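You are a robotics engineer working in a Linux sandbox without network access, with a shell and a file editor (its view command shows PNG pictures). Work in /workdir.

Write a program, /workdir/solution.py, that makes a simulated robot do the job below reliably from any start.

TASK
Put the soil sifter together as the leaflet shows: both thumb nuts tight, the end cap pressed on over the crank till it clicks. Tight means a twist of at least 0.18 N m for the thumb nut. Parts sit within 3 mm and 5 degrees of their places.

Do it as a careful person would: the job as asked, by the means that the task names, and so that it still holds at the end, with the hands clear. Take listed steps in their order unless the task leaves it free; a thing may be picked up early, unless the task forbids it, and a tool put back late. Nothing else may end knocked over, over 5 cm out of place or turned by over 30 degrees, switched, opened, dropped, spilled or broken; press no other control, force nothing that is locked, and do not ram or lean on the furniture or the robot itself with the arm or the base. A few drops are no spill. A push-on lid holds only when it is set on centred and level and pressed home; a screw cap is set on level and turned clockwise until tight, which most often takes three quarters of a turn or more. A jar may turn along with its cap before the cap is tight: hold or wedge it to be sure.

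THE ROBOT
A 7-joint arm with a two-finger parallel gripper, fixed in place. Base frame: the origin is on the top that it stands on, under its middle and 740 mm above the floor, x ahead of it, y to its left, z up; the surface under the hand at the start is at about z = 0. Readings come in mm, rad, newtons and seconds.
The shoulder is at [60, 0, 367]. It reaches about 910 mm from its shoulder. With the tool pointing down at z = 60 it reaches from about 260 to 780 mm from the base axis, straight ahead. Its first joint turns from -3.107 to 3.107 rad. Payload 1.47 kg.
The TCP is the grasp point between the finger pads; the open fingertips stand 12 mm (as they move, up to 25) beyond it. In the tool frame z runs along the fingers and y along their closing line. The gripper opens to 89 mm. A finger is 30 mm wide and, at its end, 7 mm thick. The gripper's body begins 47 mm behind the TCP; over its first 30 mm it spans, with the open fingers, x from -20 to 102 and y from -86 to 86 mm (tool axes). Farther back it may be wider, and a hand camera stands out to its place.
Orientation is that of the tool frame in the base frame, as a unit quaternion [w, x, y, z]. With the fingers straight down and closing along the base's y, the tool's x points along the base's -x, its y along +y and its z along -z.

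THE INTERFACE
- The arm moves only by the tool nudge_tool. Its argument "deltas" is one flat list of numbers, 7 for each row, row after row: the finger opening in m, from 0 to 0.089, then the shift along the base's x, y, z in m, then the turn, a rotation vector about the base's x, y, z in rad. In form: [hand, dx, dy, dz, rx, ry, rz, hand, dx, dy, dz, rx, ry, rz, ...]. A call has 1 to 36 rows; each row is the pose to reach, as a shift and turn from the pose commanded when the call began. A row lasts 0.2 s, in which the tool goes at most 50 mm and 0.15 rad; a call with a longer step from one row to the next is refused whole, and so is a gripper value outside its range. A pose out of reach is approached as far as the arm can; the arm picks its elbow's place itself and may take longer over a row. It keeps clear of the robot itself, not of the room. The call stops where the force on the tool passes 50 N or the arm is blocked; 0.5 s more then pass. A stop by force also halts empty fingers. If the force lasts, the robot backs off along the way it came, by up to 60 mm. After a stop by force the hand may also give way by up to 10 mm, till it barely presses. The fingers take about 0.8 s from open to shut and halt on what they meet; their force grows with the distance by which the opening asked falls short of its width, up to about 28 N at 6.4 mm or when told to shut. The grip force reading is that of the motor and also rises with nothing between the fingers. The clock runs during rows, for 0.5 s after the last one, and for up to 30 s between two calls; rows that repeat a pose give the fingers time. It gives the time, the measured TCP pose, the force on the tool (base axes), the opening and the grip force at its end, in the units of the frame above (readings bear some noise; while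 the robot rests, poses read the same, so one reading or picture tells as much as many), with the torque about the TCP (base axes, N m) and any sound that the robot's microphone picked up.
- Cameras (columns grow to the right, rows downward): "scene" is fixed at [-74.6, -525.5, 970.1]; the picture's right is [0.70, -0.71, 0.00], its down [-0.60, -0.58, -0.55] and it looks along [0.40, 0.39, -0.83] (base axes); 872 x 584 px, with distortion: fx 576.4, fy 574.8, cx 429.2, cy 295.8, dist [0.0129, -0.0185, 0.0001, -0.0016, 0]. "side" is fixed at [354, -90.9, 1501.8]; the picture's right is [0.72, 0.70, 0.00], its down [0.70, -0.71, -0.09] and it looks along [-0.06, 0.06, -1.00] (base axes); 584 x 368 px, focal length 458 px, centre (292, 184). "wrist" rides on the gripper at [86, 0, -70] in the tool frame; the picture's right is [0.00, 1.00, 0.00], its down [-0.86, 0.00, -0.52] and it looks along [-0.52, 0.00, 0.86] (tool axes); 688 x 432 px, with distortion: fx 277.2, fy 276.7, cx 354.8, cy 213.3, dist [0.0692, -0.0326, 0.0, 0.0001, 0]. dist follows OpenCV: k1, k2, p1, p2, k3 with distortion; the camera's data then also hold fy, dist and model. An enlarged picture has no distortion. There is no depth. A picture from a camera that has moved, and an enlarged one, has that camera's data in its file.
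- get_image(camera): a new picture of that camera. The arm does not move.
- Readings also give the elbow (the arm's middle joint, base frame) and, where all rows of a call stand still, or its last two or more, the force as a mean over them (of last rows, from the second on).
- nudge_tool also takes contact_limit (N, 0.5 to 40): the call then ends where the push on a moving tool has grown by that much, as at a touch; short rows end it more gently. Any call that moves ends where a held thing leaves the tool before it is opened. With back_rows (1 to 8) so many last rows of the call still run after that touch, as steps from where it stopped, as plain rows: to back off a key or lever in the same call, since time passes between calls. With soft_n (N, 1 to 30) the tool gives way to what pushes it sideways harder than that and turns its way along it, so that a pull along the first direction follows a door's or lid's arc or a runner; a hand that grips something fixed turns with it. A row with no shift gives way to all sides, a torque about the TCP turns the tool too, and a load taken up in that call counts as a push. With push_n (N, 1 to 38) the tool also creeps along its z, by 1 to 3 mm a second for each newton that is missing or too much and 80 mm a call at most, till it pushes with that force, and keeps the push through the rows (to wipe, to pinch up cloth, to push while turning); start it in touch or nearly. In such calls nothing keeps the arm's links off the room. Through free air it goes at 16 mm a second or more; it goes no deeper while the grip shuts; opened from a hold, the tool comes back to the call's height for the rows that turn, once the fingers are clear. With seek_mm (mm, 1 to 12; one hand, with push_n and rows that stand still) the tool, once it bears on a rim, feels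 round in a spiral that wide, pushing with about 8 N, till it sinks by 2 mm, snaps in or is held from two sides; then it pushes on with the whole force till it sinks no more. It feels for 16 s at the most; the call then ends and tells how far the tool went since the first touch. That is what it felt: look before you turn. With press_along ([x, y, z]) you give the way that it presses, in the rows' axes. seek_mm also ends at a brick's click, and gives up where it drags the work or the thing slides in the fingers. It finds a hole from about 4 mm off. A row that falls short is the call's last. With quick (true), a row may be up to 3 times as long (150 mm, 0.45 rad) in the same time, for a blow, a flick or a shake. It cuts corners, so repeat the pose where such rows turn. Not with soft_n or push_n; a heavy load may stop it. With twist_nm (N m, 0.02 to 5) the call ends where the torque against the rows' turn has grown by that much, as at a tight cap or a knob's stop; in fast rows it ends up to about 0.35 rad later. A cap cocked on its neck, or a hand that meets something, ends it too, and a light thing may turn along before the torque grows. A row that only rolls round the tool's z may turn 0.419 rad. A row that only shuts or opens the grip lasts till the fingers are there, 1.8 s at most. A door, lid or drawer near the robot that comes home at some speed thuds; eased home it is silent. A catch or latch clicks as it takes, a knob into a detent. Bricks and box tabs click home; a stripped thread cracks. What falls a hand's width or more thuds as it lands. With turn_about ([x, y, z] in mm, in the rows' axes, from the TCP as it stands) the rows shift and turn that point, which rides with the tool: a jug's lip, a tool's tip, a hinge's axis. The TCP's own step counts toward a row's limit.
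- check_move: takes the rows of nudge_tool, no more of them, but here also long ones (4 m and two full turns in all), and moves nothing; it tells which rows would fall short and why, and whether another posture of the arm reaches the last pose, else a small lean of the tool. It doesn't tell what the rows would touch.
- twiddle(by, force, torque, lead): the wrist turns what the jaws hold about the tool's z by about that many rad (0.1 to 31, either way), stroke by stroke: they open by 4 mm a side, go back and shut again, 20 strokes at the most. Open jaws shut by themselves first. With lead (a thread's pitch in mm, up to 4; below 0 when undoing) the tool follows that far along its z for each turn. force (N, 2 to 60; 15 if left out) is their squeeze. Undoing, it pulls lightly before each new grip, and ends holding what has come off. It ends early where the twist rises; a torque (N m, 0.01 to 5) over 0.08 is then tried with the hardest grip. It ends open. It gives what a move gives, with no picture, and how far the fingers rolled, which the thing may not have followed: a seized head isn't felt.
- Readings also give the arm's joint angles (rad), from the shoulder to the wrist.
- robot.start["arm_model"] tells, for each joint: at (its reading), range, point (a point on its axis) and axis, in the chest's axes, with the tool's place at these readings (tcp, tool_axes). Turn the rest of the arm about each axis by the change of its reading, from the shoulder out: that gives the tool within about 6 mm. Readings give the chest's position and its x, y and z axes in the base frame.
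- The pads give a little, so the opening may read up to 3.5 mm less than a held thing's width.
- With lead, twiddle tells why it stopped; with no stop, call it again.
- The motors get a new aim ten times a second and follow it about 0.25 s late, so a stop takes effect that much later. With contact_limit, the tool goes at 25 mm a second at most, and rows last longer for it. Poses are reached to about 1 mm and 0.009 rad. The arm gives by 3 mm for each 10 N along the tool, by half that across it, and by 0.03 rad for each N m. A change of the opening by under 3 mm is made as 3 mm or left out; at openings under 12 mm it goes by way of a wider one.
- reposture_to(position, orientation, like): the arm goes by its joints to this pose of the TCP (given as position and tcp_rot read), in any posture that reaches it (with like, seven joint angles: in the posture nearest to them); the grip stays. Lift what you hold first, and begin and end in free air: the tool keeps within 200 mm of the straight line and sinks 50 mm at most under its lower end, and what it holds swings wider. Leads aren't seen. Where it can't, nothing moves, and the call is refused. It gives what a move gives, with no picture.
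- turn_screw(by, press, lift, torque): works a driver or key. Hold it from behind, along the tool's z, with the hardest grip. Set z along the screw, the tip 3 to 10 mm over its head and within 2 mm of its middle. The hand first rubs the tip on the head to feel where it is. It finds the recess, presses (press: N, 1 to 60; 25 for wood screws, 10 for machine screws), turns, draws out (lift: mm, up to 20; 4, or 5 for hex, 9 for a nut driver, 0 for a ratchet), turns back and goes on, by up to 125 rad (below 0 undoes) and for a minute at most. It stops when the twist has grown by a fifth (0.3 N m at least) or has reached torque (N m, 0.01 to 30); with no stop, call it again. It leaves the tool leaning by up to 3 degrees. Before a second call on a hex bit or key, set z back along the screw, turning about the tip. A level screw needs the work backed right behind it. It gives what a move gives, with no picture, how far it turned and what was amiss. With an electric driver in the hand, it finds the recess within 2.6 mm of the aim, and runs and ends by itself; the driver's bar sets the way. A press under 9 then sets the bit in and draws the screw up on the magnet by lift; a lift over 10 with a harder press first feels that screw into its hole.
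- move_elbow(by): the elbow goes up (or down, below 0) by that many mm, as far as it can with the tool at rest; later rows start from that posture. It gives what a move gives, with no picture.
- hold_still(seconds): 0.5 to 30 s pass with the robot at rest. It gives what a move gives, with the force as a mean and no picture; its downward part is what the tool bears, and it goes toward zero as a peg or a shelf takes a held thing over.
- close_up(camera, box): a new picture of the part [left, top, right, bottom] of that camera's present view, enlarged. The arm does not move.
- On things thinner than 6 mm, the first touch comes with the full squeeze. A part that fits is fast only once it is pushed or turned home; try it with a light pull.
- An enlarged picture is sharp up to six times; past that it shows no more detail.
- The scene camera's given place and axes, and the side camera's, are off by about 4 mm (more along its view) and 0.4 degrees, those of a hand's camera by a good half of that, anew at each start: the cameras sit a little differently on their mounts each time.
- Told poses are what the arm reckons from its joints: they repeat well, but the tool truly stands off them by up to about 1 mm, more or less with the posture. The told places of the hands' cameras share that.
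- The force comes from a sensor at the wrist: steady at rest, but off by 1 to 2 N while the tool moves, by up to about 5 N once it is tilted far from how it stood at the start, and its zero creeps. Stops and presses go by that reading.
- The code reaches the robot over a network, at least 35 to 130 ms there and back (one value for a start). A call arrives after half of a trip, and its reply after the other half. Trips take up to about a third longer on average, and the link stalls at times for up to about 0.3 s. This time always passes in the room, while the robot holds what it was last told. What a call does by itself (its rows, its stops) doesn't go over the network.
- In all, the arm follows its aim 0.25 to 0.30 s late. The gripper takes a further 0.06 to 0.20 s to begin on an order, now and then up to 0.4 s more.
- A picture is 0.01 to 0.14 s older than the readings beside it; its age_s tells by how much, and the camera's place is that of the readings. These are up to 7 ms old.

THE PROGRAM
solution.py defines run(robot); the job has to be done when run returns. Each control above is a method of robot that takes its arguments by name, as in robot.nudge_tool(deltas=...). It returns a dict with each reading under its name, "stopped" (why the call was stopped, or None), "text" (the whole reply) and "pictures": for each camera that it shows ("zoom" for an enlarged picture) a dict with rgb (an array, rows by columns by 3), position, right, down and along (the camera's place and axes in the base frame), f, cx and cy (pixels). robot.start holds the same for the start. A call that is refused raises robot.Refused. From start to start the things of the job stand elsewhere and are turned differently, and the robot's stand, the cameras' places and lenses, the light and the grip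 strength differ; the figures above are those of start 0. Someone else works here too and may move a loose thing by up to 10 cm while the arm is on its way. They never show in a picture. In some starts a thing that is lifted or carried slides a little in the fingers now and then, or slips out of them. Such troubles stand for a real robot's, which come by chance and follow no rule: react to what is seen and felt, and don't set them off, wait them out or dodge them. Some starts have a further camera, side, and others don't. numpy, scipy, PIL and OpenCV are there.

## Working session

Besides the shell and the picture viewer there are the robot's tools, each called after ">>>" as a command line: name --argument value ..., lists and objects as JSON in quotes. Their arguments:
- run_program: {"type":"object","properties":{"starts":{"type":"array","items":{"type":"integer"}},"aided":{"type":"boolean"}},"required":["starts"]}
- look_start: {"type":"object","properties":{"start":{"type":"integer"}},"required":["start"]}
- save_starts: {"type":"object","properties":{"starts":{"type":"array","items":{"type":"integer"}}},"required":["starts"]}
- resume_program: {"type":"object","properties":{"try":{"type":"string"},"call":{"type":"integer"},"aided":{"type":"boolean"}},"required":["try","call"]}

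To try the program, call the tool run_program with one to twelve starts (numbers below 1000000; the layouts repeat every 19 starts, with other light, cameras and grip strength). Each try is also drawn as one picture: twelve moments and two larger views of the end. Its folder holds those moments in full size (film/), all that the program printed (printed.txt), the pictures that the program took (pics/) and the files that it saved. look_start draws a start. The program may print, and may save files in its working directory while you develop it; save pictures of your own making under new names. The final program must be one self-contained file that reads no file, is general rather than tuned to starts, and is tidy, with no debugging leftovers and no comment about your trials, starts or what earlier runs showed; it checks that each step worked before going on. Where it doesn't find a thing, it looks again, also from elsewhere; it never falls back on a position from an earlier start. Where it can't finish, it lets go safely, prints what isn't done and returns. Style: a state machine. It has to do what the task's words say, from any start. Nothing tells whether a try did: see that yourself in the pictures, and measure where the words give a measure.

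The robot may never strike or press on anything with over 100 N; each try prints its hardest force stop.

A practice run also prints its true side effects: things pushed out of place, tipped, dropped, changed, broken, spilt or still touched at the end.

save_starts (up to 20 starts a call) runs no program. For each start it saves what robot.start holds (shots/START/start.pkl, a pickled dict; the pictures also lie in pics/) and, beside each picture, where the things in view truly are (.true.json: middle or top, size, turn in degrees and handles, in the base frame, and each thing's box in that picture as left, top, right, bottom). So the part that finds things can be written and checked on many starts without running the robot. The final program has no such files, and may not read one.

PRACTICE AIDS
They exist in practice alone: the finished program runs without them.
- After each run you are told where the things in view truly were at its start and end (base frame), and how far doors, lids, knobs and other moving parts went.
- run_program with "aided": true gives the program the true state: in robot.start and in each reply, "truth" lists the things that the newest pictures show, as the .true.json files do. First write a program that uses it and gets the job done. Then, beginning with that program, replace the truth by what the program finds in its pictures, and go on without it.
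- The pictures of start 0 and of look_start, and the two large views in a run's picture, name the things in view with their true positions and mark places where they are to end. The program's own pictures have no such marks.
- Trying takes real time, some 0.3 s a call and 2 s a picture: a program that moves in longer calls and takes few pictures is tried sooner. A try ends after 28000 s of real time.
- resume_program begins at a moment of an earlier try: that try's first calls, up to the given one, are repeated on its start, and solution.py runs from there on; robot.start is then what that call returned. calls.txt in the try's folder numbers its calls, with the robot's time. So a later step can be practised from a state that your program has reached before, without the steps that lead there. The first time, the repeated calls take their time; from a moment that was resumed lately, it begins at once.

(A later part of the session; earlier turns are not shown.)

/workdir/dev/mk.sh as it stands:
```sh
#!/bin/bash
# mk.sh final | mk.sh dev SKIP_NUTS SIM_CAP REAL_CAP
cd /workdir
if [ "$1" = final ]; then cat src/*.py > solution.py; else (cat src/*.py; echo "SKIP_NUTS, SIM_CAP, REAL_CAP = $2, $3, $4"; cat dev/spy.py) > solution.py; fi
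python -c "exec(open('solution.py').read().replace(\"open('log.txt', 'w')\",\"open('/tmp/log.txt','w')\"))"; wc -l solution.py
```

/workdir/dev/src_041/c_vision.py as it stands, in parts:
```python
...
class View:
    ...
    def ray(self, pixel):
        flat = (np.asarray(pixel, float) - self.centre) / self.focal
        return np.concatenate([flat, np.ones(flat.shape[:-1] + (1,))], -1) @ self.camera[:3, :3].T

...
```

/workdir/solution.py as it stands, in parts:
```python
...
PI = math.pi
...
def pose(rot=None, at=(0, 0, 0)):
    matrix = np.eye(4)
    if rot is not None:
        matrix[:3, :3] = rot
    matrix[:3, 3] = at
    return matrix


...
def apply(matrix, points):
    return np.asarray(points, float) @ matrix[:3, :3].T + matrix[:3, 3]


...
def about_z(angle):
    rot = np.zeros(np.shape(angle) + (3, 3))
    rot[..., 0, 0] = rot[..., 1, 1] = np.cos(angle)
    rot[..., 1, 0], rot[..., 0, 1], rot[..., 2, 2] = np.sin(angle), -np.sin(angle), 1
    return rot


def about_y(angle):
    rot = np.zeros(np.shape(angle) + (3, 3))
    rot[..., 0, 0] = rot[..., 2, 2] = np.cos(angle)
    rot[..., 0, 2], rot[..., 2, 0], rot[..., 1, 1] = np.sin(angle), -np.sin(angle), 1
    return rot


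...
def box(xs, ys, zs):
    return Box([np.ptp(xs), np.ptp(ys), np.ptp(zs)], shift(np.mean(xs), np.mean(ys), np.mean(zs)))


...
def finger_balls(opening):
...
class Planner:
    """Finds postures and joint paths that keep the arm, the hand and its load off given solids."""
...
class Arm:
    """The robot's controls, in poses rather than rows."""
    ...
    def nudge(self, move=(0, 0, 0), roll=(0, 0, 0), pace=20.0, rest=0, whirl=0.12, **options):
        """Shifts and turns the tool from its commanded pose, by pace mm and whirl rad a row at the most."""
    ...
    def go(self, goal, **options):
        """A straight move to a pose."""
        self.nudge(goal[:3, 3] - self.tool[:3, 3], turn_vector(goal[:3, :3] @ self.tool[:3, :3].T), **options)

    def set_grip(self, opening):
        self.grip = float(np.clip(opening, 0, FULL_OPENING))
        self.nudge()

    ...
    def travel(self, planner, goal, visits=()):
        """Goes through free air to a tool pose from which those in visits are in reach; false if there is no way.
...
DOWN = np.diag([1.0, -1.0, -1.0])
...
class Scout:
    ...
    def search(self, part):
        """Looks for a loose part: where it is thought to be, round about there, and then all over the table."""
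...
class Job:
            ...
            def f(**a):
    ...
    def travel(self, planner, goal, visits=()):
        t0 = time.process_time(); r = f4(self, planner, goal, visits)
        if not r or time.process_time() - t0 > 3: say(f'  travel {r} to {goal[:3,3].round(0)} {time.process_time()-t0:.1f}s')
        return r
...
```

```bash
cd /workdir && sed -n 93,140p runs/042_start416/log.txt | cut -c1-200; echo ======; sed -n 35,48p runs/042_start409/log.txt | cut -c1-220; echo =====;  sed -n 101,112p runs/042_start401/log.txt | cut -c1-200
```

```text
[ 330.8 #197]   held v46 score 0.79/0.79 slid [-0.1  0.3 -0.1] [-0.2  0.3 -0.1] at [ 310.9 -109.   221.8] yaw 32.3 tilt 0.4 | err [ 0.9 -1.  -0.2] true yaw -148.0 tilt 0
[ 331.9 #199]   fit stand v47 score 0.77/0.81/0.79 n1 moved [ 0.8 -0.5  0.3] at [ 311.3 -111.4   67.8] yaw 31.3 tilt 0.0 | err [ 2.3 -0.4 -0.2] true yaw 32.0 tilt 0
[ 331.9 #199]   fit paddle v48 score 0.00 moved [0. 0. 0.] at [ 310.5 -110.1  120.9] yaw 30.7 tilt 0.1 | err [ 1.5 -1.1 -0.1] true yaw 32.0 tilt 0
[ 335.2 #202]   held v49 score 0.77/0.77 slid [-0.  -0.  -0.2] [-0.  0.  0.] at [ 310.1 -110.7  187.3] yaw 31.3 tilt 0.2 | err [ 1.1 -0.7  0.3] true yaw -149.0 tilt 1
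[ 335.2 #202]   fit stand v50 score 0.76/0.76/0.75 n2 moved [-0.  -0.1 -0.2] at [ 311.3 -111.5   67.7] yaw 31.3 tilt 0.0 | err [ 2.3 -0.5 -0.3] true yaw 32.0 tilt 0
[ 335.2 #202]   fit paddle v51 score 0.00 moved [0. 0. 0.] at [ 310.5 -110.2  120.7] yaw 30.7 tilt 0.1 | err [ 1.5 -1.2 -0.3] true yaw 32.0 tilt 0
[ 341.2 #205]   felt down: off [0.3 0.4 0.1]
[ 344.9 #208]      nudge [  0.     0.   -28.11] [0. 0. 0.] pos [310.3, -112.0, 156.0] F [-0.4, 0.0, -1.2] Tz -0.01 open 27.9 stopped in row 6: the force on the tool  
[ 345.9 #210]   held v52 score 0.76/0.76 slid [ 0.   0.1 -0.3] [-0.1 -0.3 -0.1] at [ 311.7 -111.3  140. ] yaw 31.3 tilt 0.6 | err [ 0.7 -0.3 -0. ] true yaw -149.0 tilt 1
[ 349.9 #214]      nudge [  0.     0.   -23.08] [0. 0. 0.] pos [309.4, -112.5, 156.3] F [-0.7, 0.4, 0.1] Tz 0.0 open 27.9 stopped in row 3: the force on the tool  
[ 353.9 #218]      nudge [  0.     0.   -23.08] [0. 0. 0.] pos [311.5, -111.5, 157.1] F [-0.6, 0.0, -0.3] Tz 0.0 open 27.9 stopped in row 3: the force on the tool  
[ 357.8 #222]      nudge [  0.     0.   -23.88] [0. 0. 0.] pos [310.7, -112.3, 156.5] F [-0.3, -0.1, -1.5] Tz -0.01 open 27.9 stopped in row 3: the force on the tool  
[ 361.9 #226]      nudge [  0.     0.   -23.48] [0. 0. 0.] pos [310.6, -112.2, 156.9] F [-0.2, -0.2, -1.6] Tz -0.01 open 27.9 stopped in row 3: the force on the tool  
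[ 362.9 #228]   held v53 score 0.74/0.75 slid [-0.  -0.   0.1] [-0.2 -0.3 -0. ] at [ 311.4 -111.4  140.1] yaw 31.1 tilt 0.3 | err [ 1.4 -0.4  0.1] true yaw -149.0 tilt 1
[ 367.8 #232]      nudge [  0.     0.   -23.42] [0. 0. 0.] pos [309.2, -111.8, 155.9] F [0.1, -0.3, -1.4] Tz 0.0 open 27.9 stopped in row 3: the force on the tool  
[ 371.7 #236]      nudge [  0.     0.   -23.12] [0. 0. 0.] pos [311.2, -113.1, 157.6] F [-0.2, -0.1, -1.8] Tz -0.01 open 27.9 stopped in row 3: the force on the tool  
[ 375.7 #240]      nudge [  0.     0.   -24.12] [0. 0. 0.] pos [308.5, -113.1, 156.6] F [0.2, -0.2, -1.7] Tz 0.0 open 27.9 stopped in row 4: the force on the tool  
[ 379.8 #244]      nudge [  0.     0.   -22.82] [0. 0. 0.] pos [311.2, -112.1, 157.1] F [-0.1, -0.3, -1.6] Tz -0.01 open 27.9 stopped in row 3: the force on the tool  
[ 380.8 #246]   held v54 score 0.75/0.76 slid [0.1 0.  0. ] [-0.  -0.1  0.1] at [ 312.3 -111.6  140.8] yaw 31.5 tilt 0.2 | err [ 1.3 -0.6 -0.2] true yaw -148.0 tilt 0
[ 385.6 #250]      nudge [  0.     0.   -23.89] [0. 0. 0.] pos [309.6, -112.6, 156.6] F [0.2, 0.0, -1.7] Tz -0.01 open 27.9 stopped in row 3: the force on the tool  
[ 389.5 #254]      nudge [  0.     0.   -23.39] [0. 0. 0.] pos [312.0, -112.8, 156.9] F [-0.7, 0.3, -0.4] Tz -0.01 open 27.9 stopped in row 3: the force on the tool  
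[ 393.5 #258]      nudge [  0.     0.   -23.69] [0. 0. 0.] pos [310.5, -113.3, 157.0] F [0.1, 0.0, -1.5] Tz -0.01 open 27.9 stopped in row 3: the force on the tool  
[ 397.7 #262]      nudge [  0.     0.   -23.89] [0. 0. 0.] pos [310.1, -111.6, 153.9] F [0.0, 0.1, -1.6] Tz -0.01 open 27.9 stopped in row 5: the force on the tool  
[ 398.8 #264]   held v55 score 0.78/0.78 slid [-0.  -0.  -0.2] [ 0.1 -1.1 -0. ] at [ 311.4 -111.2  137.6] yaw 31.5 tilt 1.3 | err [ 1.4 -0.2 -0.4] true yaw -148.0 tilt 2
[ 399.6 #265]   felt down: off [-0.2  0.7 17.5]
[ 399.6 #265] SETBACK the bridge does not go in
[ 399.6 #265] RECOVER bridge q [-0.3 -0.3 -0.2  2.9 -0.1  0.5  2.3] real 792
[ 403.0 #266] INSERT bridge q [-0.3 -0.6 -0.1  2.8 -0.1  0.8  2.3] real 796
[ 408.5 #269]   held v56 score 0.74/0.75 slid [ 0.1 -0.   0.1] [-0.1 -0.4  0. ] at [ 310.5 -109.9  221.7] yaw -149.0 tilt 0.5 | err [ 0.5  0.1 -0.3] true yaw 31.0 tilt 0
[ 410.4 #271]   fit stand v57 score 0.77/0.77/0.79 n1 moved [-1.4 -0.  -0.4] at [ 309.9 -111.5   67.3] yaw 32.6 tilt 0.0 | err [ 0.9 -0.5 -0.7] true yaw 32.0 tilt 0
[ 410.4 #271]   fit paddle v58 score 0.00 moved [0. 0. 0.] at [ 309.1 -110.3  120.3] yaw 32.0 tilt 0.1 | err [-0.9  0.7 -0.7] true yaw 32.0 tilt 0
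[ 413.6 #274]   held v59 score 0.81/0.81 slid [ 0. -0.  0.] [-0.1  0.  -0. ] at [ 309.5 -110.2  186.4] yaw -147.4 tilt 0.3 | err [ 0.5 -0.2 -0.6] true yaw 33.0 tilt 0
[ 413.6 #274]   fit stand v60 score 0.78/0.80/0.81 n2 moved [0.4 1.3 0.6] at [ 310.4 -110.    67.9] yaw 31.9 tilt 0.2 | err [ 1.4  1.  -0.1] true yaw 32.0 tilt 0
[ 413.6 #274]   fit paddle v61 score 0.00 moved [0. 0. 0.] at [ 309.8 -108.6  121. ] yaw 31.3 tilt 0.2 | err [-0.2  2.4 -0. ] true yaw 32.0 tilt 0
[ 419.6 #277]   felt down: off [ 0.4 -0.6 -0.1]
[ 424.8 #280]      nudge [  0.     0.   -27.91] [0. 0. 0.] pos [309.9, -110.8, 139.3] F [-0.5, 0.3, 1.0] Tz -0.03 open 27.9 stopped in row 12: the force on the tool 
[ 424.8 #280]   felt down: off [-0.1 -0.6 -0.1]
[ 424.8 #280] RELEASE bridge q [-0.1 -0.3 -0.4  3.  -0.1  0.4 -0.9] real 831
[ 429.1 #283] CHECK bridge q [-0.2 -0.7 -0.3  2.8 -0.2  0.9 -0.9] real 835
[ 431.5 #286]   fit stand v62 score 0.77/0.77/0.77 n1 moved [ 0.  -0.3 -0.5] at [ 310.3 -110.6   67.4] yaw 32.0 tilt 0.1 | err [ 1.3  0.4 -0.6] true yaw 32.0 tilt 0
[ 432.7 #288]   fit bridge v63 score 0.87 moved [1.1 1.1 0.2] at [ 310.8 -109.9  122.6] yaw -147.9 tilt 0.2 | err [ 0.8  0.1 -0.4] true yaw 32.0 tilt 0
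[ 432.7 #288]   sits [0.8 0.3 0.2] tilt 0.1
[ 432.7 #288] PICK thumb nut q [-0.2 -0.7 -0.3  2.8 -0.2  0.9 -0.9] real 838
[ 432.7 #288]   grasp direct True w 29 open 55.0 lean 0 cam [ 0.27 -0.96  0.  ] at [ 476. -377.   35.] slide [0. 0. 0.] 1.0s
[ 441.9 #295]   fit thumb nut v64 score 0.89 moved [0.2 0.1 0. ] at [ 475.9 -377.4   16.3] yaw 45.6 tilt 0.2 | err [ 0.9 -0.4 -0.7] true yaw -59.0 tilt 0
[ 451.6 #301] INSERT thumb nut q [-0.   0.9 -0.8  1.8  0.8  0.9  0.1] real 856
[ 457.9 #305]   held v65 score 0.86/0.86 slid [ 0.1  0.4 -0.3] [ 0.1 -0.1  0. ] at [ 230.6 -160.3  200.8] yaw 1.9 tilt 0.1 | err [ 1.6 -0.3 -0.2] true yaw -103.0 tilt 0
[ 459.1 #307]   fit stand v66 score 0.81/0.81/0.81 n1 moved [ 1.1 -0.1  0.3] at [ 311.3 -110.6   67.7] yaw 32.0 tilt 0.1 | err [ 2.3  0.4 -0.3] true yaw 32.0 tilt 0
======
[ 158.2 #93] PICK drum q [-1.5  0.2 -0.   2.2  0.5  0.6  1.8] real 322
[ 158.2 #93]   grasp direct True w 12 open 38.0 lean 0 cam [-0.71  0.71  0.  ] at [229.  48.  50.] slide [0. 0. 0.] 0.8s
[ 174.0 #97]   travel True to [230.  48. 110.] 4.6s
[ 175.1 #99]   fit drum v20 score 0.77 moved [-0.1 -0.1  0.1] at [228.8  48.2  34.9] yaw 29.9 tilt 0.4 | err [-1.2  0.2 -0.1] true yaw -90.0 tilt 0
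[ 181.7 #104]      nudge [ 0.  0. 30.] [0. 0. 0.] pos [228.0, 48.3, 51.0] F [0.6, -0.3, 0.1] Tz 0.0 open 11.9 stopped in row 1: the force on the tool  
[ 181.7 #104] SETBACK the drum is caught on something
[ 181.7 #104] RECOVER drum q [-0.   0.2 -0.1  2.9 -2.2 -0.  -0.3] real 352
[ 189.9 #107] FIND drum q [ 2.1  0.6 -2.1  2.8 -2.4 -0.8  0.1] real 357
[ 200.9 #115]   guess drum half 245 contrast 0.38 at [228.  46.  35.] 1.2s
[ 207.4 #121]   guess drum half 141 contrast 0.37 at [227.  47.  35.] 0.7s
[ 207.4 #121]   locate drum v22 score 0.80 0.8s at [228.   47.6  34.8] yaw 29.8 tilt 0.3 | err [-1.  -0.4 -0.2] true yaw -90.0 tilt 0
[ 207.4 #121] PICK drum q [ 0.4 -0.4  0.2  2.8 -0.1  1.1 -0.4] real 376
[ 207.4 #121]   grasp direct True w 12 open 38.0 lean 0 cam [ 0.5   0.86 -0.  ] at [228.  48.  50.] slide [0. 0. 0.] 1.0s
[ 219.7 #127]   fit drum v23 score 0.76 moved [ 0.2 -0.1  0.1] at [228.3  47.7  35. ] yaw 29.9 tilt 0.5 | err [-0.7 -0.3 -0. ] true yaw -90.0 tilt 0
=====
[ 353.6 #204]   fit bridge v53 score 0.82 moved [-0.4  0.1  0.2] at [288.3  89.4 122.8] yaw 81.5 tilt 0.5 | err [-0.7  0.4 -0.2] true yaw -99.0 tilt 0
[ 353.6 #204]   sits [-0.2 -0.5  0.2] tilt 0.5
[ 353.6 #204] PICK thumb nut q [ 1.  -0.9 -0.7  2.9 -0.6  1.1  2.6] real 547
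[ 353.6 #204]   grasp direct True w 29 open 55.0 lean 0 cam [ 0.58  0.81 -0.  ] at [ 382. -203.   35.] slide [0. 0. 0.] 0.8s
[ 363.4 #208]   fit thumb nut v54 score 0.81 moved [ 0.1 -0.5 -0. ] at [ 381.8 -203.4   15.8] yaw -65.4 tilt 0.1 | err [-1.2 -0.4 -1.2] true yaw 10.0 tilt 0
[ 370.2 #212] SETBACK the fingers missed the thumb nut
[ 370.2 #212] RECOVER thumb nut q [-0.5  0.5 -0.1  2.5  0.1  0.2 -1.6] real 560
[ 375.2 #214] FIND thumb nut q [-0.4  0.2 -0.1  2.6  0.   0.4 -1.5] real 562
[ 383.9 #221]   guess thumb nut half 213 contrast 0.80 at [ 316. -130.   24.] 3.9s
[ 394.5 #227]   guess thumb nut half 77 contrast 0.80 at [ 317. -128.   22.] 1.4s
[ 394.5 #227]   locate thumb nut v56 score 0.86 1.2s at [ 316.7 -130.1   16.4] yaw 113.4 tilt 0.2 | err [-1.3 -0.1 -0.6] true yaw 8.0 tilt 0
[ 394.5 #227] PICK thumb nut q [-0.5  0.   0.1  2.8 -0.   0.3 -0.6] real 585
```

```bash
cd /workdir && cat > dev/probe_close.py <<'E'

def run(robot):
    arm = Arm(robot)
    planner = Planner([box((-3000, 3000), (-3000, 3000), (0, 150))])
    for slant in (0.35, 0.0):
        rot = about_z(PI / 2) @ about_y(slant) @ DOWN
        arm.set_grip(21)
        print(arm.travel(planner, pose(rot, (380, 205, 220)), [pose(rot, (380, 205, 35))]))
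        arm.go(pose(rot, (380, 205, 50)), contact_limit=4)
        arm.nudge((0, 0, -25), pace=0.7, contact_limit=2)
        arm.nudge(rest=2)
        floor = arm.tool[2, 3]
        print('slant', slant, 'touch at', floor, 'model tip', apply(arm.tool, finger_balls(21)[:, :3])[:, 2].min(), arm.force)
        for depth in (-0.5, 0.3, 0.8, 1.5, 2.5):
            arm.nudge((0, 0, 8)); arm.set_grip(47)
            arm.go(pose(rot, (380, 205, floor - depth)), pace=1.5, contact_limit=3.5)
            before = arm.force
            arm.set_grip(0)
            print(' depth', depth, 'z', arm.tool[2, 3].round(1), before, arm.force, arm.opening, arm.stopped[:150])
        arm.nudge((0, 0, 180))
E
cat src/*.py dev/probe_close.py > solution.py; grep -n "50 N" -B6 -A3 runs/029_start105/log.txt | cut -c1-260 | head -30
```

```text
119-[ 452.2 #262]   fit thumb nut v58 score 0.88 moved [-0.  -0.2 -0. ] at [396.5  75.8  15.9] yaw 17.4 tilt 0.2 | err [ 0.5  0.8 -1.1] true yaw 2.0 tilt 0
120-[ 462.1 #268] INSERT thumb nut q [ 0.2  0.1 -0.   2.7 -0.   0.3  0.4] real 709
121-[ 466.0 #271]   held v59 score 0.79/0.79 slid [ 0.1 -0.6 -0.5] [-0.2 -0.2 -0.1] at [ 311.2 -305.5  201.7] yaw -59.1 tilt 0.5 | err [ 0.2  0.5 -1.3] true yaw -74.0 tilt 1
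122-[ 467.2 #273]   fit stand v60 score 0.64/0.65/0.65 n1 moved [-0.2  1.  -0.2] at [ 308.1 -211.4   68. ] yaw 90.8 tilt 0.1 | err [ 1.1  1.6 -0. ] true yaw -89.0 tilt 0
123-[ 470.6 #276]   held v61 score 0.80/0.80 slid [ 0.  -0.  -0.1] [0.  0.  0.2] at [ 309.2 -305.5  166.3] yaw -59.3 tilt 0.1 | err [ 0.2  0.5 -0.7] true yaw -74.0 tilt 0
124-[ 470.6 #276]   fit stand v62 score 0.65/0.64/0.64 n2 moved [-0.   0.2 -0.4] at [ 308.1 -211.2   67.5] yaw 90.8 tilt 0.1 | err [ 1.1  1.8 -0.5] true yaw -89.0 tilt 0
125:[ 476.6 #279]      nudge [  0.     0.   -26.73] [0. 0. 0.] pos [308.7, -307.9, 163.2] F [0.1, -0.4, 0.2] Tz 0.01 open 28.4 stopped in row 11: the force on the tool passed its limit at 50 N (the readings are from after the  
126-[ 476.6 #279]   felt down: off [-0.9 -1.5  1.8]
127-[ 476.6 #279] TIGHTEN thumb nut q [-0.3  0.1 -0.6  2.5  0.1  0.6  0.6] real 730
128-[ 476.6 #279] RELEASE thumb nut q [-0.3  0.1 -0.6  2.5  0.1  0.6  0.6] real 730
```

>>> run_program --starts '[0]' --aided true

```text
start 0: the program crashed; ended at 48 s after 26 calls; force stops 0; side effects: none; picture: runs/043_start0/film.png
truly, at the start (base frame, mm): sifter stand middle [327.0, 6.0, 68.0], turned 15.0 degrees; sifter drum middle [223.0, 224.0, 35.0], turned -85.0 degrees; blue mesh middle [416.0, 366.0, 19.0], turned 81.0 degrees; red paddle middle [406.0, -353.0, 21.0], turned -69.0 degrees; green bridge middle [171.0, -312.0, 26.0], turned -93.0 degrees; crank middle [330.0, -292.0, 30.0], turned -37.0 degrees; thumb nut middle [334.0, -403.0, 17.0], turned 123.0 degrees; thumb nut middle [282.0, -485.0, 14.0], turned 2.0 degrees; yellow end cap middle [285.0, -349.0, 17.0], turned 48.0 degrees; sifter leaflet middle [590.0, -12.0, 133.0], turned -91.0 degrees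; right sifter parts board middle [291.0, -319.0, 19.0], turned -93.0 degrees
truly, at the end (base frame, mm): sifter stand middle [327.0, 6.0, 68.0], turned 15.0 degrees; sifter drum middle [224.0, 224.0, 35.0], turned -85.0 degrees; blue mesh middle [416.0, 367.0, 19.0], turned 81.0 degrees; red paddle middle [406.0, -353.0, 21.0], turned -69.0 degrees; green bridge middle [171.0, -312.0, 26.0], turned -93.0 degrees; crank middle [330.0, -292.0, 30.0], turned -37.0 degrees; thumb nut middle [334.0, -403.0, 17.0], turned 123.0 degrees; thumb nut middle [282.0, -485.0, 14.0], turned 2.0 degrees; yellow end cap middle [285.0, -349.0, 17.0], turned 48.0 degrees; left sifter parts board middle [290.0, 292.0, 5.0], turned -85.0 degrees; sifter leaflet middle [590.0, -12.0, 133.0], turned -91.0 degrees; potted snake plant middle [603.0, 535.0, 289.0], turned 90.0 degrees; yellow cloth middle [398.0, 598.0, 25.0], its own corners [[466.0, 662.0, 1.0], [411.0, 578.0, 1.0], [316.0, 466.0, 1.0], [359.0, 691.0, 4.0]], 25% lying open
True
slant 0.35 touch at 38.0 model tip 9.742101592626074 [ 0.62 -0.08  0.02]
 depth -0.5 z 39.1 [ 0.1 -0.5 -0.3] [ 0.1  -0.41 -0.13] 0.0 
 depth 0.3 z 38.1 [ 0.4 -0.6 -0.1] [ 0.45 -0.48 -0.05] 0.0 
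 depth 0.8 z 37.8 [0.6 0.  0.2] [ 0.48 -0.03  0.13] 0.0 
 depth 1.5 z 37.0 [ 0.2 -0.2 -0.1] [ 0.25 -0.13  0.7 ] 0.0 
 depth 2.5 z 36.9 [ 0.5 -0.2 -0.1] [0.23 0.13 2.59] 0.0 
Traceback (most recent call last):
  File "solution.py", line 2259, in run
    arm.nudge((0, 0, 180))
    ~~~~~~~~~^^^^^^^^^^^^^
  File "solution.py", line 827, in nudge
    self.rows([(move * s, roll * s) for s in shares], **options)
    ~~~~~~~~~^^^^^^^^^^^^^^^^^^^^^^^^^^^^^^^^^^^^^^^^^^^^^^^^^^^
  File "solution.py", line 818, in rows
    self.note(self.robot.nudge_tool(deltas=deltas, **options))
    ~~~~~~~~~^^^^^^^^^^^^^^^^^^^^^^^^^^^^^^^^^^^^^^^^^^^^^^^^^
  File "solution.py", line 802, in note
    raise Setback("the part slipped from the fingers")
<run_path>.Setback: the part slipped from the fingers
```

View /workdir/runs/042_start410/v096.jpg

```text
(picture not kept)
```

```bash
cd /workdir && dev/mk.sh final && cp solution.py dev/final_044.py && head -32 solution.py && echo ... && grep -n "print(\|open(\|truth\|TODO\|debug\|#" solution.py | grep -v "# ----" ; python - <<'E'
import ast,re,collections
src=open('/workdir/solution.py').read(); t=ast.parse(src)
words=collections.Counter(re.findall(r"[A-Za-z_]\w*",src))
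names=[n.name for n in ast.walk(t) if isinstance(n,(ast.FunctionDef,ast.ClassDef))]
names+=[x.id for n in t.body if isinstance(n,ast.Assign) for tg in n.targets for x in ast.walk(tg) if isinstance(x,ast.Name)]
names+=[(a.asname or a.name).split('.')[0] for n in t.body if isinstance(n,(ast.Import,ast.ImportFrom)) for a in n.names]
print('unused:',[n for n in names if words[n]<2 and not n.startswith('__')])
print('longest line',max(map(len,src.splitlines())))
docs=[ast.get_docstring(n) for n in ast.walk(t) if isinstance(n,(ast.FunctionDef,ast.ClassDef,ast.Module)) and ast.get_docstring(n)]
print([d for d in docs if re.search(r"\b(trial|tries|start \d|layout|run \d|practice|earlier run|tuned)\b",d)])
E
```

```text
2239 solution.py
"""Assembles the soil sifter: drum, mesh, paddle, bridge, two thumb nuts, crank and end cap.

Parts are found by their colour, and their poses are fitted to the edges in the hand camera's
pictures. A part that lies tipped or far away is first stood up on a free spot. Lengths are in mm,
angles in rad, and poses are 4 x 4 matrices in the base frame.
"""
import contextlib
import functools
import itertools
import math

import cv2
import numpy as np
from scipy.spatial import ConvexHull
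from scipy.spatial.transform import Rotation

PI = math.pi
X, Y, Z = np.eye(3)


class Setback(Exception):
    """A step did not work out; the state machine looks again and repeats it."""


class OutOfSight(Setback):
    """The hand camera cannot be brought to look at a point."""


# ---------------------------------------------------------------- geometry

def pose(rot=None, at=(0, 0, 0)):
    matrix = np.eye(4)
...
2221:        print(f"Not done: {', '.join(left)} ({self.trouble}).")
2226:        print("The sifter is put together: both nuts are tight and the cap has clicked on.")
2238:            print(f"Setback: {job.trouble}.")
unused: ['on_level']
longest line 143
['Lowers the held part to a pose; where it is caught on a rim, it tries again a little shifted or turned.']
```

```bash
cd /workdir && grep -n "on_level" -B2 -A9 src/*.py | head -30
```

```text
src/c_vision.py-38-        return np.concatenate([flat, np.ones(flat.shape[:-1] + (1,))], -1) @ self.camera[:3, :3].T
src/c_vision.py-39-
src/c_vision.py:40:    def on_level(self, pixel, z):
src/c_vision.py-41-        ray = self.ray(pixel)
src/c_vision.py-42-        return self.camera[:3, 3] + ray * (z - self.camera[2, 3]) / np.minimum(ray[..., 2:], -1e-6)
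src/c_vision.py-43-
src/c_vision.py-44-    def shows(self, pixels, border=0):
src/c_vision.py-45-        return ((pixels > border) & (pixels < self.size - 1 - border)).all(-1)
src/c_vision.py-46-
src/c_vision.py-47-    def grain(self, point):
src/c_vision.py-48-        """Millimetres to a pixel at a point."""
src/c_vision.py-49-        return max(self.local(point)[2], 1.0) / self.focal
```

```bash
cd /workdir && sed -i '40,43d' src/c_vision.py && sed -n 34,46p src/c_vision.py && dev/mk.sh final && cp solution.py dev/final_044.py && grep -c "\.ray(" solution.py && diff dev/final_041.py solution.py
```

```text
        return self.pixels(self.local(points))

    def ray(self, pixel):
        flat = (np.asarray(pixel, float) - self.centre) / self.focal
        return np.concatenate([flat, np.ones(flat.shape[:-1] + (1,))], -1) @ self.camera[:3, :3].T

    def shows(self, pixels, border=0):
        return ((pixels > border) & (pixels < self.size - 1 - border)).all(-1)

    def grain(self, point):
        """Millimetres to a pixel at a point."""
        return max(self.local(point)[2], 1.0) / self.focal

2235 solution.py
0
```

```bash
cd /workdir && grep -n "\.ray\b" solution.py; python - <<'E'
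p='/workdir/src/c_vision.py'; s=open(p).read()
old='''    def ray(self, pixel):
        flat = (np.asarray(pixel, float) - self.centre) / self.focal
        return np.concatenate([flat, np.ones(flat.shape[:-1] + (1,))], -1) @ self.camera[:3, :3].T

'''
assert old in s
open(p,'w').write(s.replace(old,''))
E
dev/mk.sh final && cp solution.py dev/final_044.py && diff dev/final_041.py solution.py; python - <<'E'
import ast,re
src=open('/workdir/solution.py').read(); t=ast.parse(src)
attrs={n.attr for n in ast.walk(t) if isinstance(n,ast.Attribute)}
loads={n.id for n in ast.walk(t) if isinstance(n,ast.Name) and isinstance(n.ctx,ast.Load)}
print('unused methods',[f.name for c in t.body if isinstance(c,ast.ClassDef) for f in c.body if isinstance(f,ast.FunctionDef) and not f.name.startswith('__') and f.name not in attrs])
print('unused functions',[f.name for f in t.body if isinstance(f,(ast.FunctionDef,ast.ClassDef)) and f.name not in loads])
E
```

```text
2231 solution.py
321,328d320
<     def ray(self, pixel):
<         flat = (np.asarray(pixel, float) - self.centre) / self.focal
<         return np.concatenate([flat, np.ones(flat.shape[:-1] + (1,))], -1) @ self.camera[:3, :3].T
< 
<     def on_level(self, pixel, z):
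<         ray = self.ray(pixel)
<         return self.camera[:3, 3] + ray * (z - self.camera[2, 3]) / np.minimum(ray[..., 2:], -1e-6)
< 
2237a2230
>             print(f"Setback: {job.trouble}.")
unused methods []
unused functions []
```

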